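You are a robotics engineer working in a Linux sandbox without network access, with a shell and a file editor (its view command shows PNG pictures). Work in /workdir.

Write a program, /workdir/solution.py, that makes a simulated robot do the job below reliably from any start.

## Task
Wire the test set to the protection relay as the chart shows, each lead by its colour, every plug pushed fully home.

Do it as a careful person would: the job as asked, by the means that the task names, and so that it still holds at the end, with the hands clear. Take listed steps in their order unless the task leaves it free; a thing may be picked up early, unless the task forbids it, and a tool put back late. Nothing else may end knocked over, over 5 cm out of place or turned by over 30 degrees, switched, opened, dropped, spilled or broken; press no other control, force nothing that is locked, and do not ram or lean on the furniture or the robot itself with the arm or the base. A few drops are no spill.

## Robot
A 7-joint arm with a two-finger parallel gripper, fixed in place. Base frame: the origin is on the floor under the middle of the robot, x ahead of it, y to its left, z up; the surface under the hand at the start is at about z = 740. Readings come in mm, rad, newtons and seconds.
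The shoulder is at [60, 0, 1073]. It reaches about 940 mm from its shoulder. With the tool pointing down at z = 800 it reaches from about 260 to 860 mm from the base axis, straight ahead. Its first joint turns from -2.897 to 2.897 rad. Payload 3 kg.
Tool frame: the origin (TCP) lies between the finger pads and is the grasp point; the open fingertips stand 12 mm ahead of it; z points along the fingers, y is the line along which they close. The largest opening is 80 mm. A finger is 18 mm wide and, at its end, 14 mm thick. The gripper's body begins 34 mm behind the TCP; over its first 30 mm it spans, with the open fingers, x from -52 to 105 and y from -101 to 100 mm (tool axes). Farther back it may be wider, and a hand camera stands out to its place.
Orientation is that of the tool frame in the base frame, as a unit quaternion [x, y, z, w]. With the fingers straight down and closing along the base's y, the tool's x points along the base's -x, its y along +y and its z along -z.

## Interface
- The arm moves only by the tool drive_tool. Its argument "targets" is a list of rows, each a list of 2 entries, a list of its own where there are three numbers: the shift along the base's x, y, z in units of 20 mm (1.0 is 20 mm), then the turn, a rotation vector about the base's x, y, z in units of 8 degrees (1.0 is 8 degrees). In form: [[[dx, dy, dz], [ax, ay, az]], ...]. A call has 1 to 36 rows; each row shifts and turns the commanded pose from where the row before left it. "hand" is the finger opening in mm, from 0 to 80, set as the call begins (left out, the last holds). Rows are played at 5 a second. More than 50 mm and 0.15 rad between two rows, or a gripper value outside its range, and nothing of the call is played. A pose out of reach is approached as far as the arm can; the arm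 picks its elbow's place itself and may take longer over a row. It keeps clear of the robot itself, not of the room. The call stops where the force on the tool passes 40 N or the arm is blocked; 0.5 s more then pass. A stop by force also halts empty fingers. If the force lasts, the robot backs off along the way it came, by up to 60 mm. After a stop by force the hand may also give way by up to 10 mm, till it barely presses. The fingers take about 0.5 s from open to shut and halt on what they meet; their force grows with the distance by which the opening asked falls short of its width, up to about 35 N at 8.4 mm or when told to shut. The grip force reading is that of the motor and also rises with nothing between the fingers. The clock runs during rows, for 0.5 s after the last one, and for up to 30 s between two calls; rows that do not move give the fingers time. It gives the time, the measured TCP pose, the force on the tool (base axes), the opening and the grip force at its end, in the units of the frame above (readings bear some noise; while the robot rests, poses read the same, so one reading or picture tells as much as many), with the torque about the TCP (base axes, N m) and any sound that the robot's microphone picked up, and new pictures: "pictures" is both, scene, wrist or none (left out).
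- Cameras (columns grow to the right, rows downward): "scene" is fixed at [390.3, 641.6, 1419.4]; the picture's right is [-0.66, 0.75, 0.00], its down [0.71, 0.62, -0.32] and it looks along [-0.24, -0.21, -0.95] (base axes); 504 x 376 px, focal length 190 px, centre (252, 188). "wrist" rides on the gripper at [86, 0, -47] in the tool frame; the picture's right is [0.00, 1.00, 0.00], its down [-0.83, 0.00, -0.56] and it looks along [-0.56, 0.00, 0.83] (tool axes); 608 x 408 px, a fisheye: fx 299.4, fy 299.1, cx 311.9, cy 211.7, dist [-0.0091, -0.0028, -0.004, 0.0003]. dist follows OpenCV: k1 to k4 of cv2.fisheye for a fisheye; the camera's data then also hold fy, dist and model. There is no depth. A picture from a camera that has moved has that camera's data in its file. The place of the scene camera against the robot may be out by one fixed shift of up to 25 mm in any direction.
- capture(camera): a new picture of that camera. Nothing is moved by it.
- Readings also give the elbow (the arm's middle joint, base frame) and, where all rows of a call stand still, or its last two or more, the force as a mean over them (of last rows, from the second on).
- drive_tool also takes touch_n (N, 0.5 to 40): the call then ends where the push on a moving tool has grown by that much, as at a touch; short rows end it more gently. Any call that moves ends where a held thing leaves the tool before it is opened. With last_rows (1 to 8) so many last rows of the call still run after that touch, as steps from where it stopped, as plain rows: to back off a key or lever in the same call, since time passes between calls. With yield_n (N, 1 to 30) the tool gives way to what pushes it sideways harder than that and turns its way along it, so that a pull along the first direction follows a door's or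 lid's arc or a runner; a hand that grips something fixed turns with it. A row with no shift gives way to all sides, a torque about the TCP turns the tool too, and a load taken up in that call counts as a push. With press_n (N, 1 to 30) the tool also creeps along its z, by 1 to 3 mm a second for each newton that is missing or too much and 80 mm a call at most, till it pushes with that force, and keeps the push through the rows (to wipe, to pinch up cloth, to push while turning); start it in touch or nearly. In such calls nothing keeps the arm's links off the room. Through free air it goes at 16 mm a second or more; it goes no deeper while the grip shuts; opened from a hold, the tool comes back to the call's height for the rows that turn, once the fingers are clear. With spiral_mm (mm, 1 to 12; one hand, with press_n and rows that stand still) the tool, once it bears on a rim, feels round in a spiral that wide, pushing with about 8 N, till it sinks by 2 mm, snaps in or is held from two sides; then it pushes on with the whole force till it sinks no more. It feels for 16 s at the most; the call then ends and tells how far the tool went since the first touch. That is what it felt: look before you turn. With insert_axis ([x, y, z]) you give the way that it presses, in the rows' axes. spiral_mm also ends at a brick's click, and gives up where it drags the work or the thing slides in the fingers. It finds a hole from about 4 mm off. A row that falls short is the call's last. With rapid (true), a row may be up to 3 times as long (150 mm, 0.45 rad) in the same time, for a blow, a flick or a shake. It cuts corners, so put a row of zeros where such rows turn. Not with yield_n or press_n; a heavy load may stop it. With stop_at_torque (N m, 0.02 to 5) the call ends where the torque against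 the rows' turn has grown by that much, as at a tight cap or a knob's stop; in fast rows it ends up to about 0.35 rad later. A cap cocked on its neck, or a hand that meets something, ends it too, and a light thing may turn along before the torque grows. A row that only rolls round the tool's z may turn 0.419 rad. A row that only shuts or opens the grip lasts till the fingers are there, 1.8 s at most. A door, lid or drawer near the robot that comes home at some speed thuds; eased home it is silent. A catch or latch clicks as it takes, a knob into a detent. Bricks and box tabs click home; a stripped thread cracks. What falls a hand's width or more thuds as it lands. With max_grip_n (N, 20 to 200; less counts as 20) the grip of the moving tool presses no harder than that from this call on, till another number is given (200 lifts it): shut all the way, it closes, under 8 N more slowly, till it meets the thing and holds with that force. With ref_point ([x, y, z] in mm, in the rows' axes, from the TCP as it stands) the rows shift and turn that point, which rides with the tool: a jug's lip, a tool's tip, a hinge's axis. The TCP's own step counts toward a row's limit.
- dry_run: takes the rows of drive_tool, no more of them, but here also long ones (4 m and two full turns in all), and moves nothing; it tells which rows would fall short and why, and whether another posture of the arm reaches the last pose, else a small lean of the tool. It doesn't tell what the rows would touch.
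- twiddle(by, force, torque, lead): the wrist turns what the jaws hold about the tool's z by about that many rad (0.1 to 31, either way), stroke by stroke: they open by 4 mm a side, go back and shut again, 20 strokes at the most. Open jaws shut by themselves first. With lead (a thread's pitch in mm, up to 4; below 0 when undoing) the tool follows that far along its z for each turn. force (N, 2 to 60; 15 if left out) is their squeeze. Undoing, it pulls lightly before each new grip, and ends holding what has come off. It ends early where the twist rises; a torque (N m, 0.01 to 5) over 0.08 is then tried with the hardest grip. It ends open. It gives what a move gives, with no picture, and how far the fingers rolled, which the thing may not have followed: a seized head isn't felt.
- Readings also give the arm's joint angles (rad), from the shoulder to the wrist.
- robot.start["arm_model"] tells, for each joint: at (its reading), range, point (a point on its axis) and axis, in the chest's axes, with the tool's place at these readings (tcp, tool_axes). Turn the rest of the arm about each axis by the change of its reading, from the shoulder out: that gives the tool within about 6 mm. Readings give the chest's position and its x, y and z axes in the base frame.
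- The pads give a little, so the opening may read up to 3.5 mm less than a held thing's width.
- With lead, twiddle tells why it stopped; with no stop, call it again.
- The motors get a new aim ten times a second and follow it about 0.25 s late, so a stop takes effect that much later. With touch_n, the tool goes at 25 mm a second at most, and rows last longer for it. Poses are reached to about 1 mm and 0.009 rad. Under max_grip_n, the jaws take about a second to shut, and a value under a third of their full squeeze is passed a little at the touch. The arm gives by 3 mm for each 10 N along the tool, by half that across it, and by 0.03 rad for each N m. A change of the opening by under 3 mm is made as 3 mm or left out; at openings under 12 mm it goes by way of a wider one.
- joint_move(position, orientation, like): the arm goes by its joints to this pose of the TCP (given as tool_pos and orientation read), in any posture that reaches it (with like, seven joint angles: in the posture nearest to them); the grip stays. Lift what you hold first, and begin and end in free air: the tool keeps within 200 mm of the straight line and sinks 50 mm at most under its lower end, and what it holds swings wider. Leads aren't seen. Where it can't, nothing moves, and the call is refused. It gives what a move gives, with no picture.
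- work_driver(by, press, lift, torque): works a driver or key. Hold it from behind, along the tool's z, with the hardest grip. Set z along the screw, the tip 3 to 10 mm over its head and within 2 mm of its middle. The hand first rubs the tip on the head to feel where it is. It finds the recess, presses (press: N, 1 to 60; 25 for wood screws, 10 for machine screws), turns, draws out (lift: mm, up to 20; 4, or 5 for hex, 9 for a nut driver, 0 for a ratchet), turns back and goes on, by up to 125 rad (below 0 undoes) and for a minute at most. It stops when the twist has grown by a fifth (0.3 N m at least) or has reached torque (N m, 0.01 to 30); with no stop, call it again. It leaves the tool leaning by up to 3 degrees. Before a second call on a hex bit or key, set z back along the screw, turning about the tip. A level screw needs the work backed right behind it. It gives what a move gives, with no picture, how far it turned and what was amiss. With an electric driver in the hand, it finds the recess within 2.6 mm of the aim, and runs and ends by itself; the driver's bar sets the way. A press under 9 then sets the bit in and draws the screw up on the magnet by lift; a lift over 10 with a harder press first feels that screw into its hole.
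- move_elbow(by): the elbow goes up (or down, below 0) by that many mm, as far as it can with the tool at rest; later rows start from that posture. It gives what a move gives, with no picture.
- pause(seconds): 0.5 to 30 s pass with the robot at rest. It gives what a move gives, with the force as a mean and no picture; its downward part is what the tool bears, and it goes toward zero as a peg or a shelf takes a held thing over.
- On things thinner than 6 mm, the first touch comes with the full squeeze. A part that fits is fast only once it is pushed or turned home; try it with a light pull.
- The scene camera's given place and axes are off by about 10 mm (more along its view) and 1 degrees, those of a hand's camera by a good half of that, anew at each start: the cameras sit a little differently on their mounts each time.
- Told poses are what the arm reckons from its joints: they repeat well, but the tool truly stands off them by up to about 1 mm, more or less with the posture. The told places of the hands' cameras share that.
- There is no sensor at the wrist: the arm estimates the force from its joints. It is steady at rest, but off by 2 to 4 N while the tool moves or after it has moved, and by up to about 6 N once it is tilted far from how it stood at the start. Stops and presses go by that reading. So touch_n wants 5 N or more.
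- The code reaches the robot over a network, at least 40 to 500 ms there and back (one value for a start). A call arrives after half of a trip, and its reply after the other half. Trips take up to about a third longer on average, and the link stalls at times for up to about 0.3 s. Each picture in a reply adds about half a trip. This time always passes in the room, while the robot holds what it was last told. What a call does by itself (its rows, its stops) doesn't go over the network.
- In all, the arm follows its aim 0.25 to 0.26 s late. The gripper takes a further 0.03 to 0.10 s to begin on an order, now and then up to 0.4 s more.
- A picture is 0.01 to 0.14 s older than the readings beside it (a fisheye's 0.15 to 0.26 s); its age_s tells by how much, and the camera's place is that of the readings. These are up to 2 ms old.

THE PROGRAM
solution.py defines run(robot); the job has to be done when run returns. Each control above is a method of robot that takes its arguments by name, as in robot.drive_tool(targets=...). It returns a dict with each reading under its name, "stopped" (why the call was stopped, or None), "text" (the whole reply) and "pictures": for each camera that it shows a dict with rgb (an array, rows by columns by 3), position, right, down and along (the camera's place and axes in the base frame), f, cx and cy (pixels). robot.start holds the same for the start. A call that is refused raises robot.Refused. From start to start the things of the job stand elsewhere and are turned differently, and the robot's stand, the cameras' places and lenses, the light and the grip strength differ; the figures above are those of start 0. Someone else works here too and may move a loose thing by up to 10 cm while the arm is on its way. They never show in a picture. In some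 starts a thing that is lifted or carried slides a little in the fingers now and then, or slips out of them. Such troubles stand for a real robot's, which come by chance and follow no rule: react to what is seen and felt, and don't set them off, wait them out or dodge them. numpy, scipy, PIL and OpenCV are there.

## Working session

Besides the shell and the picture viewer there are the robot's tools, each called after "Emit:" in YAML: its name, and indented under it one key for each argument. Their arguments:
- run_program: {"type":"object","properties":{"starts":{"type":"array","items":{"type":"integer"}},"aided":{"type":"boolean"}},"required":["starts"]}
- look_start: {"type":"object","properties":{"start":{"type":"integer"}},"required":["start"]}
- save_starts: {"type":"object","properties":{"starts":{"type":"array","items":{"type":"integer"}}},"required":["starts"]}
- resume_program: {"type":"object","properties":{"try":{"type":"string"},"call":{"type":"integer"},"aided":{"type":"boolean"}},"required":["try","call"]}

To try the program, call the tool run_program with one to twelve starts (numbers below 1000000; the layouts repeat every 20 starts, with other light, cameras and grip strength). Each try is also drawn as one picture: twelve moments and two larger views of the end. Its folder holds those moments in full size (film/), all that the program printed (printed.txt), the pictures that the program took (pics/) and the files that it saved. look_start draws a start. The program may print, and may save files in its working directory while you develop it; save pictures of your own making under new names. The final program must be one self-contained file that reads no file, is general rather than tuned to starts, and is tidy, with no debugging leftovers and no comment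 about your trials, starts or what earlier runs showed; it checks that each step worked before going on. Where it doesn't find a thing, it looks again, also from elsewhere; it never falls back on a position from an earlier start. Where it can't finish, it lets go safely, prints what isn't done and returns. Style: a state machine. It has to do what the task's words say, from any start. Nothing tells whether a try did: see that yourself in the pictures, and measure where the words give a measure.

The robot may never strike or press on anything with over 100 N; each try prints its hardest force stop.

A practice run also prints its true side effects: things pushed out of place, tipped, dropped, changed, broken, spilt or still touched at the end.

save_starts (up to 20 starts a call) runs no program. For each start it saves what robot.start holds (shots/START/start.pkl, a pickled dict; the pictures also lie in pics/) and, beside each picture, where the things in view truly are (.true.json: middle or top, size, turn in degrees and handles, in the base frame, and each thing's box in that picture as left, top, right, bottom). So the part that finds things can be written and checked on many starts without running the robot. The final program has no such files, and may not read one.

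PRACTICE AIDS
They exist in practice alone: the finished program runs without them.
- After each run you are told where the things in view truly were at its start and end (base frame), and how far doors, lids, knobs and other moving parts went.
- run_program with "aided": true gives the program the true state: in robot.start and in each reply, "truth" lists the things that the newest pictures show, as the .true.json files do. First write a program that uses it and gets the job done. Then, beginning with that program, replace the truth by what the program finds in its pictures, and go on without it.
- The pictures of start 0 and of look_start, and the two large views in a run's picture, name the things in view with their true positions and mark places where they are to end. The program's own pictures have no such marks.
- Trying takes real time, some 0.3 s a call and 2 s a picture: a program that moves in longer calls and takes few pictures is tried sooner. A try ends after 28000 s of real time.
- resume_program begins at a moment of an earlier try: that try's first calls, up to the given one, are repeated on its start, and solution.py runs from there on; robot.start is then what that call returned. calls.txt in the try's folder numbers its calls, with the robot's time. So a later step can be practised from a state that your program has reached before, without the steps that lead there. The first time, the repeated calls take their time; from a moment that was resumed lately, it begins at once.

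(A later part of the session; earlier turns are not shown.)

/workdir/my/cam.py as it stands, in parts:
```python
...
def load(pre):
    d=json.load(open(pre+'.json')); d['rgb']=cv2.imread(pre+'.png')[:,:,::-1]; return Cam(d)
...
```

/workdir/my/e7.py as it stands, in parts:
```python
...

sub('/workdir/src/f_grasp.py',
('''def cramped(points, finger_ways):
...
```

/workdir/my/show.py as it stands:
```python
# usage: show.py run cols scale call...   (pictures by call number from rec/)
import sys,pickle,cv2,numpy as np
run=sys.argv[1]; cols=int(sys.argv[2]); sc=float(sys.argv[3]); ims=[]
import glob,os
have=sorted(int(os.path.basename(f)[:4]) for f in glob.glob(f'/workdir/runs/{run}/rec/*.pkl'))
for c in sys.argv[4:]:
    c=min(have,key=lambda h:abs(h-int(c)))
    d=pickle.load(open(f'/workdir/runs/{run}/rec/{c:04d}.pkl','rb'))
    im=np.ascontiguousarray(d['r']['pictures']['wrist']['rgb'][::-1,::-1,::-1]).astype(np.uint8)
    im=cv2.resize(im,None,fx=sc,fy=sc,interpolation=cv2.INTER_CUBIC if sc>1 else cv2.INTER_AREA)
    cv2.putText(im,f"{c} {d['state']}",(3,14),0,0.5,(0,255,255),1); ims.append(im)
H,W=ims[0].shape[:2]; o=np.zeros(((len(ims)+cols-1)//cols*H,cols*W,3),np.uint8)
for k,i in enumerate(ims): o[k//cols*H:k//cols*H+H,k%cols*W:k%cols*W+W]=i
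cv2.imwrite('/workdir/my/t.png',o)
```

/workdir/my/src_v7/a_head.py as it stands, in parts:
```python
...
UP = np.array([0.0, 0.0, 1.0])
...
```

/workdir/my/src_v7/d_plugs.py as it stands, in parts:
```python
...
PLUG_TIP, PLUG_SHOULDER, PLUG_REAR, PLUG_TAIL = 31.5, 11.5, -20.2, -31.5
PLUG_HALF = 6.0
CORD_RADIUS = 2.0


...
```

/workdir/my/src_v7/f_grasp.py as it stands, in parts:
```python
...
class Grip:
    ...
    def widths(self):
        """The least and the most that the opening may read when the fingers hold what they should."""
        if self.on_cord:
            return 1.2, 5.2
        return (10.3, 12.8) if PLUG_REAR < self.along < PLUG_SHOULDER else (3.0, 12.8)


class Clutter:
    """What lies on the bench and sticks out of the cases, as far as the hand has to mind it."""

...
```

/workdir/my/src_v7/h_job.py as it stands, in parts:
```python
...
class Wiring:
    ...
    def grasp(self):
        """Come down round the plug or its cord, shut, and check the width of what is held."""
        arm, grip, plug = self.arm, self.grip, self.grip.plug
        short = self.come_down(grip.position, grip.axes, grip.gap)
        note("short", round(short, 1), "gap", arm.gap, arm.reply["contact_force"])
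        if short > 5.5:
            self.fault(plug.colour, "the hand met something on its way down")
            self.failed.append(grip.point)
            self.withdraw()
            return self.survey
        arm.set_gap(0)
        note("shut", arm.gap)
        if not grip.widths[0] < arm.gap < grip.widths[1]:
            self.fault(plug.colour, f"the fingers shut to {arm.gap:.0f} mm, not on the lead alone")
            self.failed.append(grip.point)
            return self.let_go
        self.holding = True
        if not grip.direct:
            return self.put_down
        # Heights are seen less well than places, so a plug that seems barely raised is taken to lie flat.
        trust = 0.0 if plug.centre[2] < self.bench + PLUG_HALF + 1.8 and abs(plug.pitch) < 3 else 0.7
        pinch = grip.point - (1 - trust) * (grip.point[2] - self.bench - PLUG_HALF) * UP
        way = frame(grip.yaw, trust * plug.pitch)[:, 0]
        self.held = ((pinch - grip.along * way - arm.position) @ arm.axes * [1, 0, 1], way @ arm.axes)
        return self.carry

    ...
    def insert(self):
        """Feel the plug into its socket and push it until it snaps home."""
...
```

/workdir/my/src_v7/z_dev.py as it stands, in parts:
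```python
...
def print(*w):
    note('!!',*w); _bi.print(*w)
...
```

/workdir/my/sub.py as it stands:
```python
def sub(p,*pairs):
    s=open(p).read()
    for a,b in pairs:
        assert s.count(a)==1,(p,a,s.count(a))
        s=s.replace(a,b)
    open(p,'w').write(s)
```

View /workdir/my/t.png

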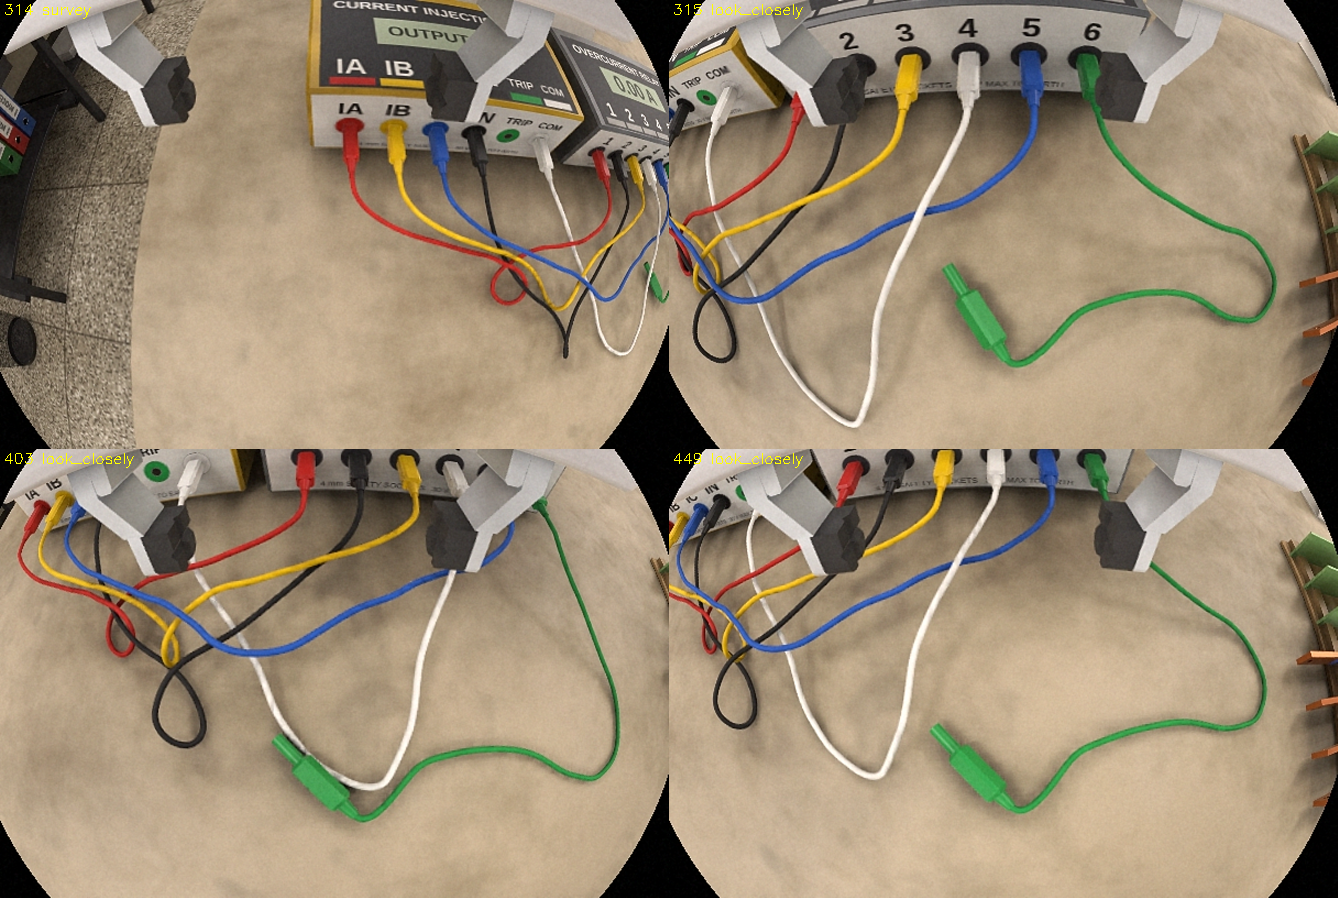

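```bash
cd /workdir && for f in runs/019*/notes.txt; do grep -E "\] (spiral|touch|shut) |along" $f | awk -v r=$(echo $f | cut -d/ -f2) '/along/{a=$0} /shut/{s=$NF} /spiral/{sp=$0} /touch/{ if (sp!="") {print r, a; print "      shut",s, substr(sp,1,150); print "      ",substr($0,1,130)}; sp=""}' ; done | sed 's/match//; s/stopped in row//' | cut -c1-170 | grep -B2 "snap False"; echo; cat runs/019*/notes.txt | grep -c "\] touch \["; cat runs/019*/notes.txt | grep -c "\] spiral"; cat runs/019*/notes.txt | grep "\] touch \[" | sed 's/.*touch \[ *//' | awk '{print int($1-0.5)}' | sort -n | uniq -c | tr '\n' ';'
```

```text
019_start65 [290 1110s] blue (2, 0) [-196.8  -86.7  -34.6] yaw 16 pitch 0  0.91 along -10.0 skew 0 tilt 12.0 gap 18 cost 3.9 pull 36
      shut 11.6 [299 1170s] spiral [-11.7   0.3  -5.4] [1.2 0.2 1.7]  9: it sank and bears again, or is held from two sides; the commanded pose is now t
       [304 1184s] touch [-18.3  -0.2  -0.1] end [-10.6   0.6  -5. ] snap False gap 11.6 [-19.4, -22.0, 11.8]
--
019_start67 [170 646s] black (3, 1) [-61.   26.3 -39.5] yaw 2 pitch -0  0.84 along -13.0 skew 16 tilt 12.0 gap 24 cost 8.7 pull 0
      shut 11.6 [177 698s] spiral [18.1 -0.3  3.8] [-2.1 -0.   0.6]  9: it sank and bears again, or is held from two sides; the commanded pose is now th
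       [177 698s] touch [-16.1  -0.3   0.2] end [18.1 -0.3  3.8] snap False gap 11.5 [-2.1, 0.0, 0.6]
019_start67 [254 988s] black (3, 1) [-142.5 -119.1  -32.3] yaw -83 pitch -5  0.84 along -1.0 skew 0 tilt 12.0 gap 26 cost 17.1 pull 0
      shut 16.2 [275 1104s] spiral [-12.8   0.1  -1.6] [-0.1  1.8 -1.4]  9: it sank and bears again, or is held from two sides; the commanded pose is no
       [280 1118s] touch [-19.4  -0.2   0.3] end [-10.9   0.3  -1.6] snap False gap 11.6 [-30.1, 0.4, 7.4]
--
019_start69 [111 424s] black (3, 1) [-77.4 150.8 -38. ] yaw -42 pitch -2  0.88 along -10.0 skew 16 tilt 20.0 gap 25 cost 2.8 pull 0
      shut 11.6 [119 476s] spiral [-7.6 -0.5 -1.4] [-0.6 -1.2 -1. ]  9: it sank and bears again, or is held from two sides; the commanded pose is now th
       [124 490s] touch [-20.8  -0.2  -0.2] end [-3.5 -0.4 -1.3] snap False gap 11.4 [-20.7, -17.9, 8.0]
--
019_start75 [286 1030s] green (4, 1) [ -64.6 -264.   -38.8] yaw -21 pitch -0  0.92 along -10.0 skew 8 tilt 12.0 gap 23 cost 0.6 pull 0
      shut 11.5 [293 1062s] spiral [-12.4   1.4  -0. ] [-4.2  0.9 -1.5]  9: it sank and bears again, or is held from two sides; the commanded pose is no
       [298 1074s] touch [-18.8  -0.2  -0.2] end [-11.2   0.9   0.3] snap False gap 11.2 [-29.5, 5.0, 7.9]

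148
33
      1 -23;      1 -21;      2 -20;      7 -19;     10 -18;      6 -17;      5 -16;      2 -14;      2 -13;      8 -12;     24 -11;     17 -10;      4 -9;      2 -8;      4 -7;      4 -6;     17 -5;     25 -4;      7 -3;
```

```bash
cd /workdir && grep -h -E "HARD|STOP|hooked|pressed|swing|heard" runs/019*/notes.txt | cut -c1-250 | head -60; grep -c "out of reach" runs/019*/notes.txt
```

```text
[4 10s] swing [ 1.19  0.07 -1.03  2.42  0.01  0.62  0.69] [556.  75. 939.]
[62 211s] swing [-1.34 -0.22  1.19  2.54  0.73  0.63 -1.46] [528. -65. 951.]
[95 339s] swing [ 0.36  0.26 -0.83  2.22  0.47  0.63 -0.74] [ 577. -251.  950.]
[112 391s] swing [ 0.27  0.22 -0.96  2.24  0.02  0.99 -0.69] [ 431. -327.  942.]
[188 693s] swing [ 0.67  0.22 -1.04  2.36  0.75  0.43 -0.92] [ 575. -212.  950.]
[234 837s] swing [-0.5   0.22  0.85  2.2  -0.08  1.04  0.42] [524. 171. 943.]
[267 954s] swing [-0.41  0.2   0.75  2.2  -0.04  1.04  0.4 ] [524. 171. 942.]
[296 1059s] pressed (1, 1) False [ 1.6 -0.  -0.4]
[57 189s] swing [ 1.74  0.33 -0.96  2.24  0.26  0.48  0.37] [488. 403. 951.]
[179 674s] swing [ 1.83  0.34 -0.75  2.16  0.18  0.5   0.41] [355. 535. 950.]
[268 1038s] swing [-0.4   0.39  0.91  2.16 -0.37  0.5  -0.18] [589. 303. 950.]
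[329 1303s] swing [-1.26 -0.65  2.12  1.9   0.72  0.8  -0.27] [436. 534. 950.]
[4 13s] swing [ 1.81  0.29 -0.82  2.19  0.24  0.7   0.58] [368. 476. 940.]
[96 386s] swing [-0.44  1.39  1.7   2.21 -1.61  1.67  1.92] [414. 411. 951.]
[157 642s] swing [ 1.45  0.17 -0.66  2.26 -0.26  0.73  1.61] [457. 367. 950.]
[279 1127s] swing [-0.39  0.25  0.81  2.25 -0.18  0.53 -0.24] [585. 240. 950.]
[0 0s] swing [ 0.22 -0.36 -0.78  2.28 -0.28  1.14 -0.41] [ 440. -278. 1094.]
[75 291s] swing [-0.7   0.26  1.05  2.3  -0.61  0.56  0.81] [586. 196. 951.]
[108 424s] swing [ 1.36 -0.52 -1.8   2.36 -0.82  0.46  0.15] [ 578. -198.  950.]
[138 538s] swing [-0.42  0.28  0.86  2.15 -0.11  1.05  0.51] [521. 220. 942.]
[149 576s] swing [ 0.73 -0.14 -0.75  2.62 -0.22  0.43  0.16] [531.   3. 951.]
[168 640s] swing [ 0.22  0.11 -0.81  2.3  -0.08  0.99 -0.55] [ 441. -279.  943.]
[185 721s] TXT heard: thud
[250 975s] swing [ 0.21  0.11 -0.8   2.3  -0.08  0.99 -0.55] [ 441. -280.  943.]
[262 1017s] swing [ 0.18  0.11 -0.78  2.3  -0.09  0.98 -0.55] [ 442. -280.  942.]
[269 1034s] TXT heard: pop
heard: pop
[300 1185s] swing [ 0.63 -0.03 -0.71  2.42 -0.05  1.01 -0.05] [486. -40. 943.]
[324 1267s] swing [ 0.16  0.1  -0.75  2.3  -0.09  0.98 -0.53] [ 441. -279.  942.]
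[349 1356s] swing [-0.97  0.09  0.73  2.45  0.07  0.33 -0.31] [ 587. -123.  950.]
[386 1470s] swing [ 0.18  0.11 -0.77  2.3  -0.08  0.99 -0.54] [ 442. -279.  942.]
[413 1553s] TXT heard: pop
heard: pop
[435 1672s] swing [ 0.15  0.1  -0.74  2.3  -0.09  0.99 -0.53] [ 441. -280.  943.]
[447 1711s] swing [ 0.22  0.11 -0.81  2.3  -0.08  0.99 -0.55] [ 441. -280.  942.]
[470 1786s] swing [ 0.23  0.11 -0.82  2.3  -0.08  0.99 -0.55] [ 440. -279.  943.]
[484 1839s] swing [ 0.14  0.1  -0.74  2.31 -0.1   0.98 -0.54] [ 440. -280.  943.]
[495 1878s] swing [ 2.09  0.11 -2.3   2.56  0.34  0.48 -0.64] [ 529. -105.  951.]
[6 15s] swing [ 1.35  0.21 -0.68  2.28  0.11  0.55  0.36] [507. 341. 939.]
[78 271s] swing [-0.26  0.09  1.05  2.46 -0.1   0.36 -0.05] [429. 384. 951.]
[233 855s] swing [ 0.28  0.43  0.89  2.07 -0.64  0.69  0.78] [323. 557. 951.]
[249 907s] swing [-0.7   0.34  1.03  2.32 -2.29 -0.12  1.09] [491. 267. 941.]
[309 1119s] swing [ 0.31  0.28  0.71  2.18 -0.41  0.58  0.51] [376. 502. 951.]
[158 619s] swing [ 1.17  0.16 -0.67  2.23  0.04  1.04 -0.28] [489. 227. 942.]
[229 917s] swing [ 1.4   0.49 -0.76  1.94  0.11  0.71  1.05] [574. 386. 950.]
[365 1415s] swing [-0.24  1.    0.86  1.1  -0.58  1.49 -2.42] [755. 194. 950.]
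[4 10s] swing [ 1.14  0.06 -0.87  2.42 -0.04  0.62  0.78] [546. 126. 940.]
[7 18s] swing [-0.99  0.11  0.7   2.48  0.88  0.12 -1.2 ] [ 562. -194.  940.]
[14 36s] swing [-0.66  0.08  0.76  2.31  1.41 -0.08 -1.4 ] [ 646.  -44. 1033.]
[69 225s] swing [-0.28  0.18  0.71  2.22 -0.02  1.03  0.41] [503. 211. 942.]
[117 422s] swing [ 0.2   0.13 -0.81  2.29 -0.08  0.98 -0.6 ] [ 440. -291.  942.]
[132 478s] swing [-1.8   0.42  1.12  2.32 -2.26 -0.02  1.31] [ 525. -236.  942.]
[149 530s] swing [ 0.12  0.12 -0.73  2.29 -0.1   0.98 -0.58] [ 441. -291.  943.]
[213 768s] swing [ 1.51  0.14 -1.25  2.48  0.19  0.29  0.08] [580. 118. 950.]
[4 11s] swing [ 1.7   0.35 -1.4   2.38  0.43  0.69  0.58] [550. 138. 940.]
[7 20s] swing [-0.88  0.11  0.66  2.5   0.84  0.06 -1.05] [ 571. -167.  939.]
[21 57s] swing [-0.3   0.31  0.75  2.08 -0.1   1.07  0.55] [535. 230. 943.]
[56 196s] swing [-0.28  0.29  0.73  2.09 -0.08  1.06  0.54] [534. 230. 943.]
[88 320s] swing [ 0.39  0.18 -0.74  2.3   0.36  0.55 -0.61] [ 585. -194.  951.]
[102 366s] swing [-1.12 -0.14  0.96  2.58  0.31  0.45 -0.38] [532. -88. 951.]
runs/019_start63/notes.txt:0
runs/019_start65/notes.txt:0
runs/019_start66/notes.txt:1
runs/019_start67/notes.txt:0
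runs/019_start68/notes.txt:3
runs/019_start69/notes.txt:2
runs/019_start70/notes.txt:2
runs/019_start71/notes.txt:2
runs/019_start72/notes.txt:0
runs/019_start74/notes.txt:0
runs/019_start75/notes.txt:1
runs/019_start79/notes.txt:0
```

```bash
cd /workdir && grep -B9 "did not go home" runs/019_start79/notes.txt | cut -c1-180; grep -B9 "red lead: the plug did not go home" runs/019_start67/notes.txt | cut -c1-180; sed -n '/^\[170 /,/^\[190 /p' runs/019_start67/notes.txt | cut -c1-180
```

```text
[205 748s] look_closely
[206 753s] blue (2, 1) [-197.1 -184.1  -38.8] yaw -9 pitch 0 match 0.90 along -13.0 skew 0 tilt 12.0 gap 20 cost 1.8 pull 40
[206 753s] grasp
[208 761s] short 0.6 gap 20.4 [0.0, -0.7, 1.2]
[209 762s] shut 11.6
[209 762s] carry
[212 778s] gap 11.6 [0.2, -1.0, -0.8]
[212 778s] insert
[218 794s] touch [-12.1  -0.6  -0.1] end [-0.9 -0.3 -0.9] snap False gap 11.6 [-27.7, 2.0, 4.8]
[218 794s] !! blue lead: the plug did not go home
--
[228 834s] look_closely
[229 840s] blue (2, 1) [-228.8 -197.7  -38.5] yaw -2 pitch 0 match 0.90 along -13.0 skew 8 tilt 12.0 gap 23 cost 1.8 pull 31
[229 840s] grasp
[231 848s] short 0.4 gap 22.9 [0.4, -0.2, 0.6]
[232 850s] shut 11.6
[232 850s] carry
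[235 866s] gap 11.6 [0.4, -0.1, 1.9]
[235 866s] insert
[241 882s] touch [-10.3  -0.7   0.2] end [-1.1 -0.7 -0.9] snap False gap 11.6 [-29.1, 1.3, 5.8]
[241 882s] !! blue lead: the plug did not go home
[39 121s] red (0, 0) [-90.5  15.9 -39.4] yaw 13 pitch -1 match 0.89 along -13.0 skew 0 tilt 12.0 gap 20 cost 2.5 pull 0
[39 121s] grasp
[41 129s] short 2.8 gap 19.9 [1.2, -0.4, 2.3]
[42 130s] shut 11.6
[42 130s] carry
[44 161s] high True [-72. 235.  54.] [0.7, 0.8, -2.4]
[45 164s] gap 11.6 [0.4, 0.2, -1.7]
[45 164s] insert
[51 180s] touch [-11.4  -0.3  -0.6] end [ 0.1 -0.1  0. ] snap False gap 11.6 [-29.6, -0.9, 6.7]
[51 180s] !! red lead: the plug did not go home
[170 646s] black (3, 1) [-61.   26.3 -39.5] yaw 2 pitch -0 match 0.84 along -13.0 skew 16 tilt 12.0 gap 24 cost 8.7 pull 0
[170 646s] grasp
[172 655s] short 4.0 gap 23.4 [-0.2, -1.2, 1.0]
[173 656s] shut 11.6
[173 656s] carry
[174 683s] high True [-73. -83.  53.] [-0.2, 1.4, -1.7]
[175 686s] gap 11.5 [1.1, 1.0, -0.1]
[175 686s] insert
[177 698s] spiral [18.1 -0.3  3.8] [-2.1 -0.   0.6] stopped in row 9: it sank and bears again, or is held from two sides; the commanded pose is now the measured one
[177 698s] touch [-16.1  -0.3   0.2] end [18.1 -0.3  3.8] snap False gap 11.5 [-2.1, 0.0, 0.6]
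[177 698s] !! black lead: the plug did not go home
[178 701s] put_down
[178 701s] to [-120.  -50.  -39.] 0
[179 708s] left [-0. -1. 42.] 11.6 [0.5, -1.0, -0.6]
[180 709s] let_go
[184 721s] survey
[185 721s] TXT heard: thud
[187 729s] choose
[187 729s] yellow(-88,270,-6,0.87) yellow(-83,315,-6,0.87) blue(-110,-126,-3,0.93) blue(-112,-172,-4,0.92) black(-87,-224,-152,0.84) green(-159,-232,16,0.93) green(-146,-275,16,0.9
[187 729s] look_closely
[188 735s] black (3, 1) [ -86.9 -224.2  -38.4] yaw -152 pitch 0 match 0.87 along -4.0 skew -180 tilt 12.0 gap 20 cost 9.3 pull 0
[188 735s] grasp
[190 744s] short 0.7 gap 19.7 [-0.6, 0.1, -2.0]
```

```bash
cd /workdir && sed -n '/^\[241 /,/^\[275 /p' runs/019_start79/notes.txt | cut -c1-180 | grep -E "along|touch|force|spiral"; grep -E "\] force" runs/019_start79/notes.txt | awk '{printf "%s ", $4}'; echo; grep -E "\] force" runs/019_start67/notes.txt | awk '{printf "%s ", $4}'; echo; python3 - <<'E'
import pickle,numpy as np
for run,cs in (('019_start79',range(211,220)),('019_start79',range(234,243)),('019_start67',range(45,53))):
    for c in cs:
        try: d=pickle.load(open(f'runs/{run}/rec/{c:04d}.pkl','rb'))
        except Exception as e: continue
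        r=d['r']; print(c,d['state'],np.round(r['tool_pos'],1),r['contact_force'],r['ft_torque'],r['finger_gap'],(r['stopped'] or '')[:90],[l for l in r['text'].split('\n') if l.startswith('heard')])
    print()
E
rm -f my/t.png; python3 my/show.py 019_start79 2 1.1 212 213 215 218
```

```text
[241 882s] touch [-10.3  -0.7   0.2] end [-1.1 -0.7 -0.9] snap False gap 11.6 [-29.1, 1.3, 5.8]
[252 929s] blue (2, 1) [-235.6 -219.   -38.3] yaw 0 pitch 1 match 0.90 along -10.0 skew 0 tilt 12.0 gap 20 cost 0.7 pull 20
[260 960s] force 17.0
[260 960s] touch [-3.9 -0.6 -1. ] end [ 1.3 -0.5 -0.5] snap True gap 11.6 [-16.5, -2.4, 2.9]
[268 983s] blue (2, 0) [-150.1  -87.9  -38.6] yaw 41 pitch -0 match 0.93 along -1.0 skew 0 tilt 12.0 gap 20 cost 1.5 pull 0
[276 1026s] force 17.0
[276 1026s] touch [-4.  -0.2 -0.4] end [ 1.2 -0.2 -0.3] snap True gap 11.6 [-16.9, -0.1, 5.5]
[285 1049s] green (4, 1) [ -76.8 -160.2  -39.4] yaw 58 pitch 0 match 0.89 along -36.5 skew -13 tilt 16.0 gap 20 cost 12.3 pull 0
[298 1095s] green (4, 1) [-154.  -244.5  -36.3] yaw 38 pitch 7 match 0.89 along -10.0 skew 0 tilt 20.0 gap 19 cost 1.7 pull 0
[305 1125s] spiral [-2.1 -0.4 -1.7] [-1.2 -1.2 -0.2] stopped in row 9: it sank and bears again, or is held from two sides; the commanded pose is now the measured one
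[307 1130s] force 23.0
[307 1130s] touch [-17.5  -0.1   0.8] end [ 2.5 -0.8 -1.5] snap True gap 11.6 [-21.7, 2.7, 5.1]
[315 1152s] green (4, 0) [-155.4 -163.6  -37.1] yaw 33 pitch -1 match 0.84 along -10.0 skew 0 tilt 12.0 gap 20 cost 0.5 pull 0
[326 1187s] green (4, 0) [-154.  -161.9  -38. ] yaw 39 pitch -1 match 0.83 along -1.0 skew 0 tilt 12.0 gap 26 cost 1.3 pull 0
[337 1222s] green (4, 0) [-154.2 -162.3  -37.3] yaw 38 pitch -1 match 0.83 along -10.0 skew 0 tilt 12.0 gap 26 cost 5.5 pull 0
[348 1258s] green (4, 0) [-154.  -162.3  -37.2] yaw 39 pitch -0 match 0.83 along -1.0 skew 0 tilt 12.0 gap 26 cost 6.3 pull 0
[360 1295s] green (4, 0) [-154.2 -162.4  -37.1] yaw 39 pitch -0 match 0.83 along 21.0 skew 0 tilt 12.0 gap 26 cost 9.0 pull 0
[373 1336s] green (4, 0) [-160.9 -146.3  -36.7] yaw 36 pitch 0 match 0.83 along -10.0 skew 0 tilt 12.0 gap 26 cost 0.5 pull 0
[393 1444s] spiral [-3.4 -0.3  0.7] [-0.3 -1.1  0.9] stopped in row 9: it sank and bears again, or is held from two sides; the commanded pose is now the measured one
[395 1449s] force 23.0
[395 1449s] touch [-14.4  -0.3   0.1] end [ 0.3 -0.6  0.6] snap True gap 11.6 [-23.7, 1.8, 5.7]
[403 1470s] green (4, 0) [-223.9  -53.2  -36.3] yaw 45 pitch -1 match 0.83 along -7.0 skew 0 tilt 12.0 gap 18 cost 5.2 pull 26
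[414 1507s] green (4, 0) [-222.8  -55.1  -36.8] yaw 45 pitch 0 match 0.83 along -1.0 skew 8 tilt 12.0 gap 29 cost 9.6 pull 25
[425 1546s] green (4, 0) [-223.   -55.3  -36.7] yaw 54 pitch -0 match 0.87 along -10.0 skew 8 tilt 12.0 gap 29 cost 8.4 pull 25
[436 1584s] green (4, 0) [-223.5  -55.5  -37.4] yaw 57 pitch 0 match 0.86 along -106.5 skew -138 tilt 16.0 gap 18 cost 11.0 pull 0
[449 1630s] green (4, 0) [-222.4 -145.8  -37. ] yaw 45 pitch 1 match 0.84 along -10.0 skew 0 tilt 12.0 gap 20 cost 0.6 pull 0
[460 1668s] green (4, 0) [-221.9 -145.5  -36.6] yaw 46 pitch 1 match 0.84 along -1.0 skew 0 tilt 12.0 gap 26 cost 1.4 pull 0
[480 1778s] force 17.0
[480 1778s] touch [-5.  -0.4 -0.3] end [ 0.1 -0.7 -0.2] snap True gap 11.6 [-16.6, -0.7, 3.5]
[488 1800s] green (4, 0) [-223.   -52.2  -37.3] yaw 46 pitch 1 match 0.83 along -10.0 skew 0 tilt 12.0 gap 18 cost 6.5 pull 22
[499 1839s] green (4, 0) [-222.8  -54.3  -36.5] yaw 46 pitch 0 match 0.82 along -1.0 skew 8 tilt 12.0 gap 29 cost 9.6 pull 25
[510 1877s] green (4, 0) [-223.6  -56.7  -36. ] yaw 55 pitch -0 match 0.87 along -10.0 skew 8 tilt 12.0 gap 29 cost 9.4 pull 25
17.0 17.0 17.0 17.0 23.0 23.0 23.0 17.0 17.0 17.0 23.0 23.0 17.0 
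23.0 23.0 23.0 17.0 17.0 
211 carry [ 537.6 -286.3  838.1] [-0.6, -1.3, -0.3] [-0.07, -0.07, 0.02] 11.6  []
212 carry [ 555.3 -286.6  795.6] [0.2, -1.0, -0.8] [0.03, 0.05, 0.19] 11.6  []
213 insert [ 570.1 -286.8  795.3] [-0.8, -2.3, 1.1] [-0.08, -0.08, 0.04] 11.6 stopped in row 10: the force on the tool changed by as much as was asked; the commanded po []
214 insert [ 578.3 -286.7  795.3] [-15.4, 0.5, 3.5] [-0.42, -0.04, 0.12] 11.6  []
215 insert [ 580.2 -286.9  795.3] [-23.0, 2.2, 5.8] [-0.22, 0.01, 0.19] 11.6  []
216 insert [ 581.  -286.6  795. ] [-26.0, 2.2, 6.6] [-0.22, -0.12, 0.12] 11.6  []
217 insert [ 581.2 -286.6  794.7] [-27.9, 1.9, 5.0] [-0.24, -0.08, 0.04] 11.6  []
218 insert [ 581.3 -286.5  794.5] [-27.7, 2.0, 4.8] [-0.25, -0.07, 0.02] 11.6  []
219 insert [ 558.3 -286.   795.4] [0.9, -0.1, -0.6] [-0.04, 0.21, 0.04] 11.6  []

234 carry [ 537.6 -285.2  837.9] [-0.7, -0.8, 0.9] [-0.23, 0.02, 0.07] 11.6  []
235 carry [ 555.5 -286.6  795.1] [0.4, -0.1, 1.9] [-0.2, 0.08, 0.05] 11.6  []
236 insert [ 572.1 -286.9  795. ] [1.6, -1.8, 0.8] [-0.18, 0.06, -0.09] 11.6 stopped in row 11: the force on the tool changed by as much as was asked; the commanded po []
237 insert [ 579.3 -286.8  794.8] [-16.3, 0.6, 4.1] [-0.11, 0.08, 0.0] 11.6  []
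238 insert [ 580.2 -287.   794.9] [-21.9, 1.0, 5.9] [-0.11, 0.11, 0.05] 11.6  []
239 insert [ 580.9 -286.7  794.8] [-26.6, 1.1, 7.0] [-0.12, 0.19, 0.02] 11.6  []
240 insert [ 581.2 -286.9  794. ] [-29.0, 1.3, 5.7] [-0.19, 0.18, 0.13] 11.6  []
241 insert [ 581.3 -286.9  793.9] [-29.1, 1.3, 5.8] [-0.18, 0.2, 0.13] 11.6  []
242 insert [ 560.3 -285.7  795. ] [0.1, -0.8, 0.6] [-0.16, 0.15, -0.15] 11.6  []

45 carry [555.8 196.2 796.6] [0.4, 0.2, -1.7] [-0.07, -0.02, -0.1] 11.6  []
46 insert [571.5 195.3 795.9] [2.2, 2.2, -3.0] [-0.07, 0.03, -0.11] 11.5 stopped in row 11: the force on the tool changed by as much as was asked; the commanded po []
47 insert [574.8 195.5 796.4] [-17.1, -0.5, 3.1] [-0.21, 0.15, -0.21] 11.6  []
48 insert [579.3 195.7 796.9] [-22.6, -1.1, 4.2] [-0.3, 0.31, -0.3] 11.6  []
49 insert [581.3 195.6 796.9] [-25.1, -0.8, 6.1] [-0.36, 0.41, -0.21] 11.6  []
50 insert [582.9 195.5 796.5] [-29.9, -1.1, 7.2] [-0.37, 0.41, -0.17] 11.6  []
51 insert [583.  195.5 796.5] [-29.6, -0.9, 6.7] [-0.37, 0.42, -0.17] 11.6  []
52 insert [559.  195.2 796.5] [-0.9, 1.3, -1.9] [0.02, -0.03, -0.1] 11.5  []
```

View /workdir/my/t.png

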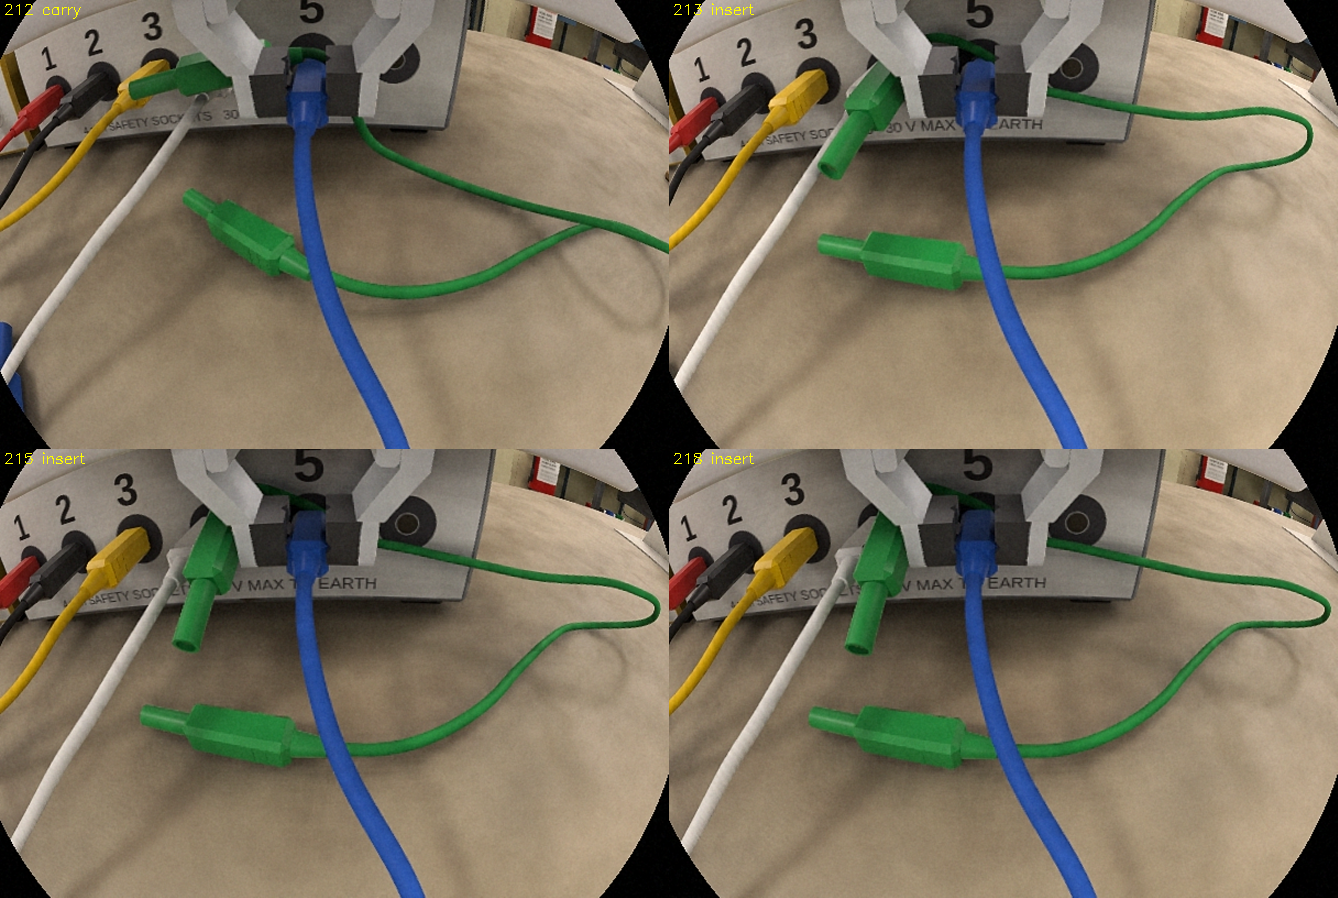

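```bash
cd /workdir && grep -B4 -A3 -E "HARD" runs/019*/notes.txt | cut -c1-260; grep -h -E "hooked|pressed|heard" runs/019*/notes.txt | cut -c1-200; sed -n 300,356p src/h_job.py
```

```text
runs/019_start71/notes.txt-[290 1043s] look_closely
runs/019_start71/notes.txt-[291 1047s] black (3, 0) [-198.8  150.3  -40.4] yaw -5 pitch -0 match 0.90 along -10.0 skew 0 tilt 12.0 gap 20 cost 0.2 pull 0
runs/019_start71/notes.txt-[291 1047s] grasp
runs/019_start71/notes.txt-[293 1054s] short 1.0 gap 19.8 [0.0, 0.5, -1.0]
runs/019_start71/notes.txt:[294 1054s] HARD stops so far: 1, the hardest at 40 N grasp {'hand': 0} stopped in row 2: the force on the tool passed its limit at 40 N (the readings are from after the stop); the commanded pose is now the measured one [0.3, -0.2, -
runs/019_start71/notes.txt-[294 1054s] STOP stopped in row 2: the force on the tool passed its limit at 40 N (the readings are from after the stop); the commanded pose is now the measured one [0.3, -0.2, -0.1]
runs/019_start71/notes.txt-[294 1056s] shut 11.8
runs/019_start71/notes.txt-[294 1056s] carry
--
runs/019_start79/notes.txt-[12 32s] read_chart
runs/019_start79/notes.txt-[13 36s] !! chart: red to 1, yellow to 3, blue to 5, black to 2, green to 6, white to 4
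runs/019_start79/notes.txt-[13 36s] touch_bench
runs/019_start79/notes.txt-[14 38s] swing [-0.91  0.13  0.92  2.3   1.17 -0.1  -1.23] [ 658.  -90. 1033.]
runs/019_start79/notes.txt:[20 51s] HARD stops so far: 1, the hardest at 40 N touch_bench {'touch_n': 6} stopped in row 8: the force on the tool passed its limit at 40 N (the readings are from after the stop); the commanded pose is now the measured one [-0.4, 
runs/019_start79/notes.txt-[20 53s] bench seen 740.1 felt 741.4 [-0.4, -1.5, 1.5]
runs/019_start79/notes.txt-[21 55s] survey
runs/019_start79/notes.txt-[24 62s] choose
[296 1059s] pressed (1, 1) False [ 1.6 -0.  -0.4]
[185 721s] TXT heard: thud
[269 1034s] TXT heard: pop
heard: pop
[413 1553s] TXT heard: pop
heard: pop
[387 1376s] TXT heard: pop
heard: pop
[474 1711s] TXT heard: pop
heard: pop
        """covered[a, b]: lead b lies on lead a, and nearer to a's plugs than a lies on b, if it does."""
        first = np.full((len(COLOURS), len(COLOURS)), np.inf)
        for plug in self.loose:
            if plug.match > 0:
                cord = trace_cord(self.views, plug, self.bench, 220.0)
                for upper, along in covers(self.views, plug.colour, cord).items():
                    first[plug.colour, upper] = min(first[plug.colour, upper], along)
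        return first < first.T

    def look_closely(self):
        """From straight above: measure the chosen plug and what lies round it."""
        seen, spot = self.grip.plug, self.grip.point
        view = self.look_down(spot, 190.0)
        self.views.append(view)
        plug, measured = seen, seen.match > 0 and np.linalg.norm(seen.centre - spot) < 90
        if measured:
            plug = settle_plug(self.views, seen, self.partner(seen), most=4)
            measured = outline_match([view], plug) > 0.55
            if not measured and not self.grip.on_cord:
                self.fault(seen.colour, "its plug is not where it was seen")
                self.failed.append(spot)
                return self.survey
            self.loose = [plug if other is seen else other for other in self.loose]
        grips = [grip for grip in self.clutter().grips(plug, self.partner(plug))
                 if (measured or grip.on_cord) and np.linalg.norm(grip.point - spot) < 120]
        if not grips:
            self.fault(seen.colour, "there is no room for the hand at its plug")
            self.failed.append(spot)
            return self.survey
        self.grip = grips[0]
        g = self.grip
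        note(COLOURS[plug.colour], self.goal, self.middle.local(plug.centre).round(1), f"yaw {wrap(plug.yaw - self.middle.yaw):.0f} pitch {plug.pitch:.0f} match {plug.match:.2f}",
             f"along {g.along} skew {wrap(g.yaw - plug.yaw):.0f} tilt {g.tilt} gap {g.gap:.0f} cost {g.cost:.1f} pull {g.pull_back:.0f}")
        return self.grasp

    # ------------------------------------------------------------ handling a plug

    def come_down(self, position, axes, gap):
        """Lower the open fingers gently to a pose. Gives how far above it they stopped."""
        self.arm.move((self.over(position, CLEAR_HEIGHT), axes), hand=gap)
        if not self.arm.stopped:
            self.arm.move(*[(position + left * UP, axes) for left in (14.0, 2.5, 0.0)], step=(5.0, 2.5, 1.0), touch_n=8)
        return float(np.linalg.norm(self.arm.position - position))

    def withdraw(self):
        """Leave upward and toward the cases, so that a wired cord round a finger slackens and falls off.

        There the fingers open wide, which drops a cord that lies between them. If something holds on all the same,
        the hand gives way to it and tries again from a little aside.
        """
        arm, middle = self.arm, self.middle
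        self.located = False
        for attempt, aside in enumerate(((0.0, 0.0), (-40.0, 0.0), (0.0, 40.0), (0.0, -80.0), (-40.0, 40.0), (0.0, 0.0))):
            ahead, left, _ = middle.local(arm.position)
            near, height = middle.at(max(ahead, -80.0), left, 0.0), arm.position[2] - self.bench
            limit = 10 + 2 * attempt
            arm.move((self.over(arm.position, max(height, 70.0)), None),
```

```bash
cd /workdir && python3 - <<'E'
import sys; sys.path.insert(0,'my')
from sub import sub
sub('src/f_grasp.py',('''        """The least and the most that the opening may read when the fingers hold what they should."""
        if self.on_cord:
            return 1.2, 5.2
        return (10.3, 12.8) if PLUG_REAR < self.along < PLUG_SHOULDER else (3.0, 12.8)
''','''        """The least and the most that the opening may read when the fingers hold what they should.

        A twisted cord can keep its plug standing on an edge; it is then held by its diagonal.
        """
        if self.on_cord:
            return 1.2, 5.2
        return 10.3 if PLUG_REAR < self.along < PLUG_SHOULDER else 3.0, PLUG_DIAGONAL
'''))
sub('src/d_plugs.py',('PLUG_HALF = 6.0\n','PLUG_HALF = 6.0\nPLUG_DIAGONAL = 17.0\n'))
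sub('src/h_job.py',('''        # Heights are seen less well than places, so a plug that seems barely raised is taken to lie flat.
        trust = 0.0 if plug.centre[2] < self.bench + PLUG_HALF + 1.8 and abs(plug.pitch) < 3 else 0.7
        pinch = grip.point - (1 - trust) * (grip.point[2] - self.bench - PLUG_HALF) * UP
''','''        # Heights are seen less well than places, so a plug that seems barely raised is taken to lie on the bench.
        lying = self.bench + max(PLUG_HALF, arm.gap / 2)
        trust = 0.0 if plug.centre[2] < lying + 1.8 and abs(plug.pitch) < 3 else 0.7
        pinch = grip.point - (1 - trust) * (grip.point[2] - lying) * UP
'''))
E
cat my/t31.py | head -30; sed -i 's/017_start/019_start/' my/t31.py; cd my; python3 t31.py; cat mkresume.py; cat brief.py
```

```text
import re,glob,sys,numpy as np
COL=("red","yellow","blue","black","green","white")
SOCK={(c,0):235-38*c for c in range(6)}; SOCK.update({(c,1):-45-38*t for c,t in enumerate([0,2,4,1,5,3])})
rows=[]
for f in sorted(glob.glob('/workdir/runs/01[57]_*/notes.txt')):
    run=f.split('/')[-2]; steps=[]; loose=None
    for l in open(f):
        h,b=l.rstrip().split('] ',1)
        if re.match(r'\w+\*?\(-?\d',b): loose=[(n,int(a),int(x),int(y)) for n,a,x,y,m in re.findall(r'(\w+)\*?\((-?\d+),(-?\d+),(-?\d+),([\d.]+)\)',b)]
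        m=re.match(r'(\w+) \((\d), (\d)\) \[ *(\S+) +(\S+) +\S+ *\] yaw (\S+) .* along (\S+) .* cost (\S+)',b)
        if m: steps.append(dict(c=int(m[2]),w=int(m[3]),p=(float(m[4]),float(m[5]),float(m[6])),along=float(m[7]),cost=float(m[8]),loose=loose,ok=False,call=h))
        if 'snap True' in b: steps[-1]['ok']=True
        if 'snap False' in b: steps[-1]['nh']=True
    for c in range(6):
        s=[x for x in steps if x['c']==c]; i=[k for k,x in enumerate(s) if x['ok']]
        if not i: continue
        first=s[i[0]]; others=[p for p in first['loose'] if p[0]==COL[c] and np.hypot(p[1]-first['p'][0],p[2]-first['p'][1])>8]
        rest=s[i[0]+1:(i[1]+1 if len(i)>1 else None)]
        extra=len(rest)-1-sum(x.get('nh',0) for x in rest)
        seated=[SOCK[x['c'],x['w']] for x in steps[:steps.index(first)] if x['ok']]
        rows.append((extra,run,COL[c],i[0],tuple(round(v) for v in first['p']),SOCK[c,first['w']],others and others[0][1:],rest and tuple(round(v) for v in rest[0]['p']),rest and rest[0]['cost'],len(seated)//2))
print(len(rows),np.bincount([r[0] for r in rows]),np.bincount([r[3] for r in rows]))
for r in sorted(rows,reverse=True):
    if r[0]>0 or r[3]>0: print(*r)
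import pickle; pickle.dump(rows,open('rows.pkl','wb'))
144 [93 29  7  5  3  2  0  2  1  1  0  0  0  0  0  1] [121  13   7   0   2   0   0   1]
15 017_start47 black 0 (-89, 168, 57) 121 (-51, 126, 77) (-52, 127, 75) 10.5 2
9 015_start27 yellow 1 (-80, 315, -2) 197 (-75, 246, 2) (-51, 245, 42) 11.7 3
8 017_start59 black 0 (-121, 193, 12) 121 (-112, 150, 12) (-86, 150, 37) 3.7 2
7 015_start35 yellow 0 (-86, 266, 47) 197 (-55, 236, 35) (-48, 242, 49) 13.5 4
7 015_start29 white 0 (-35, 59, -5) 45 (-54, -6, -41) (-49, -10, -40) 16.4 1
5 015_start30 yellow 0 (-78, 263, 4) 197 (-76, 217, 3) (-45, 216, 34) 11.6 4
5 015_start27 black 0 (-90, 166, 52) -83 (-52, 118, 76) (-51, 114, 74) 14.3 2
4 017_start58 white 1 (-59, 92, 15) 45 (-78, -6, -60) (-81, -19, -80) 11.3 1
4 017_start46 yellow 0 (-58, 279, -7) 197 (-64, 234, -7) (-56, 235, 16) 10.9 3
4 015_start30 blue 4 (-138, -103, -41) -197 (-91, -61, -15) (-90, -65, 9) 7.8 3
3 017_start52 blue 0 (-84, -186, 14) -197 (-95, -144, 11) (-80, -132, 12) 9.7 4
3 017_start42 yellow 0 (-62, 277, -35) 197 (-87, 240, -35) (-54, 234, 36) 10.7 4
3 015_start39 black 0 (-121, 194, 12) 121 (-112, 150, 12) (-87, 150, 38) 5.2 2
3 015_start35 black 2 (-166, 145, -14) 121 (-143, 173, -11) (-76, 187, 61) 11.9 3
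3 015_start29 yellow 1 (-112, 314, 87) 197 (-22, 289, 59) (-39, 263, 58) 14.4 3
2 017_start55 blue 1 (-86, -172, -12) -197 (-77, -65, -21) (-78, -62, -27) 12.0 2
2 017_start53 white 2 (-72, 36, -16) 45 (-115, 49, 8) (-28, 47, -1) 11.2 1
2 015_start36 blue 0 (-75, -91, -8) -197 (-71, -51, -5) (-36, -41, -10) 12.0 2
2 015_start35 blue 1 (-118, -158, -29) -197 (-69, -61, -23) (-70, -59, -23) 12.3 2
2 015_start26 yellow 0 (-58, 279, -7) 197 (-63, 235, -7) (-66, 232, -161) 11.4 3
2 015_start25 white 0 (-98, 62, -5) 45 (-114, 22, -9) (-79, -8, -12) 9.0 0
2 015_start25 blue 0 (-142, -82, 63) -197 (-72, -86, 52) (-70, -109, 72) 11.1 5
1 017_start59 green 1 (-134, -234, 7) -235 (-129, -203, -11) (-92, -152, 25) 10.2 5
1 017_start58 blue 0 (-83, -195, 8) -197 (-90, -150, 8) (-82, -144, 6) 9.3 4
1 017_start56 black 0 (-84, 158, -6) 121 (-89, 114, -6) (-54, 96, 7) 9.5 2
1 017_start55 yellow 2 (-145, 173, 67) 197 (-145, 136, 47) (-32, 147, 0) 10.5 4
1 017_start55 black 2 (-148, 89, 34) 121 (-74, 185, 1) (-71, 185, 1) 9.0 3
1 017_start52 red 7 (-190, -69, -69) -45 (-289, 27, -103) (-355, -27, -126) 11.8 2
1 017_start47 white 0 (-63, 41, 14) 45 (-63, 75, 6) (-43, 81, -1) 9.5 1
1 017_start46 red 0 (-102, -91, 1) -45 (-109, -145, -23) (-94, -148, -35) 10.7 2
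1 017_start44 yellow 0 (-94, 272, 2) 197 (-95, 317, 1) (-90, 322, 24) 0.4 3
1 017_start44 white 0 (-37, 102, 43) -159 (-26, 52, 37) (-29, 14, 36) 10.2 1
1 017_start44 black 0 (-71, 164, 8) 121 (-78, 208, 8) (-78, 208, 8) 9.4 2
1 017_start42 white 0 (-102, 34, -5) 45 (-98, 79, -5) (-73, 93, -4) 9.7 0
1 017_start42 green 0 (-98, -272, -40) -235 (-75, -190, -66) (-44, -173, -45) 10.8 5
1 017_start42 blue 0 (-92, -177, 12) -197 (-84, -145, 8) (-79, -143, -15) 9.4 3
1 017_start41 white 2 (-78, 47, -22) 45 (-99, -5, -32) (-89, -14, -16) 9.5 1
1 017_start40 blue 0 (-93, -181, -1) -197 (-92, -136, -1) (-78, -125, 7) 8.9 3
1 015_start36 black 0 (-84, 159, -6) 121 (-90, 115, -5) (-71, 106, 6) 4.2 3
1 015_start32 red 2 (-152, -109, -33) -45 (-119, -114, -32) (-116, -116, -26) 11.1 2
1 015_start29 green 1 (-100, -202, -69) -235 (-61, -168, -46) (-21, -212, -40) 20.0 5
1 015_start29 blue 0 (-116, -186, 25) -197 (-137, -148, 31) (-70, -120, -4) 9.5 4
1 015_start28 white 0 (-70, 82, -12) 45 (-79, 38, -12) (-61, 28, 6) 10.3 1
1 015_start28 green 0 (-120, -270, -55) -235 (-90, -155, -61) (-68, -139, -33) 10.1 5
1 015_start28 blue 0 (-68, -186, 10) -197 (-68, -145, 12) (-53, -140, -5) 9.9 3
1 015_start28 black 0 (-81, 161, -2) 121 (-79, 206, -2) (-78, 206, -3) 8.9 2
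1 015_start27 blue 0 (-113, -172, -4) -197 (-109, -132, -4) (-78, -112, 8) 8.9 4
1 015_start26 red 0 (-87, -94, 3) -45 (-94, -144, -20) (-87, -149, -34) 10.9 2
1 015_start26 blue 0 (-124, -156, 4) -197 (-141, -121, 16) (-140, -121, 16) 9.0 4
1 015_start23 blue 0 (-76, -184, -3) -197 (-74, -140, -3) (-66, -136, -4) 9.5 3
1 015_start23 black 0 (-56, 169, -2) 121 (-55, 214, -2) (-54, 214, -3) 12.1 2
0 017_start56 red 1 (-103, -39, 7) -45 (-126, -5, 3) (-90, 12, 7) 7.7 3
0 017_start53 yellow 1 (-99, 247, 58) 197 (-129, 266, 70) (-127, 273, 94) 1.5 4
0 017_start41 blue 2 (-170, -146, 23) -197 (-191, -100, 9) (-191, -92, 15) 0.3 4
0 017_start40 green 1 (-147, -226, -2) -235 (-126, -282, -5) (-88, -311, -15) 0.3 5
0 015_start39 green 4 (-236, -230, -23) -235 (-236, -272, -12) (-68, -370, -79) 0.9 5
0 015_start39 blue 1 (-224, -213, -4) -197 (-133, -129, -2) (-111, -101, 27) 1.8 4
0 015_start34 yellow 1 (-143, 204, 23) 197 (-108, 248, 0) (-108, 249, -2) 0.1 3
0 015_start23 white 1 (-115, 47, 20) 45 (-97, 105, 7) (-90, 109, 4) 0.2 1
# usage: mkresume.py run call "python statements on j"  -> appends the resume hook to solution.py
from lib import *
run,c=sys.argv[1],int(sys.argv[2]); d=rec(run,max(x for x in calls(run) if x<=c))
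s=f'''
def _resume(j):
    j.mount=np.array({d['mount'].tolist()}); j.cases=[Case(np.array(a),b) for a,b in {[(a.tolist(),float(b)) for a,b in d['cases']]}]
    j.bench={float(d['bench'])}; j.seated={set(d['seated'])!r} or set(); j.sockets={SOCK!r}
    def search():
        j.tops=[(j.look_at_top(c),c) for c in j.cases]
        {sys.argv[3]}
        return j.survey
    j.search=search
'''
open('/workdir/solution.py','a').write(s); print(s)
import sys,re
for run in sys.argv[1:]:
    print('=====',run); line=''
    for l in open(f'/workdir/runs/{run}/notes.txt'):
        h,b=l.rstrip().split('] ',1)
        if b in('survey','choose','look_closely','grasp','carry','insert','let_go','put_down','search','calibrate','read_chart','touch_bench'): continue
        if 'out of reach' in b: line+=' OOR'; continue
        if b.startswith('hooked') and re.search(r' 6[4-7]\.\]$',b) or b.startswith('high True'): continue
        if re.match(r'\w+\*?\(-?\d',b):
            print(line); items=re.findall(r'(\w+\*?)\((-?\d+),(-?\d+),(-?\d+),([\d.]+)\)',b)
            line=h+'] '+' '.join(f"{n[:3]}{'*' if n[-1]=='*' else ''}({a},{l},{y}{'' if float(m)>.75 else ',m'+m})" for n,a,l,y,m in items)+' '+''.join(c[0].upper() if c!='black' else 'K' for c in re.findall(r"'(\w+)'",b))+'\n    '
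            continue
        b=re.sub(r'\[-?[\d.]+, -?[\d.]+, -?[\d.]+\]$','',b) if not b.startswith('STOP') else b
        b=re.sub(r'\s+',' ',b).replace('[ ','[').replace(' skew 0','').replace(' tilt 12.0','').replace(' pull 0','').replace(' gap 20 ',' ')
        line+=' | '+b
    print(line)
```

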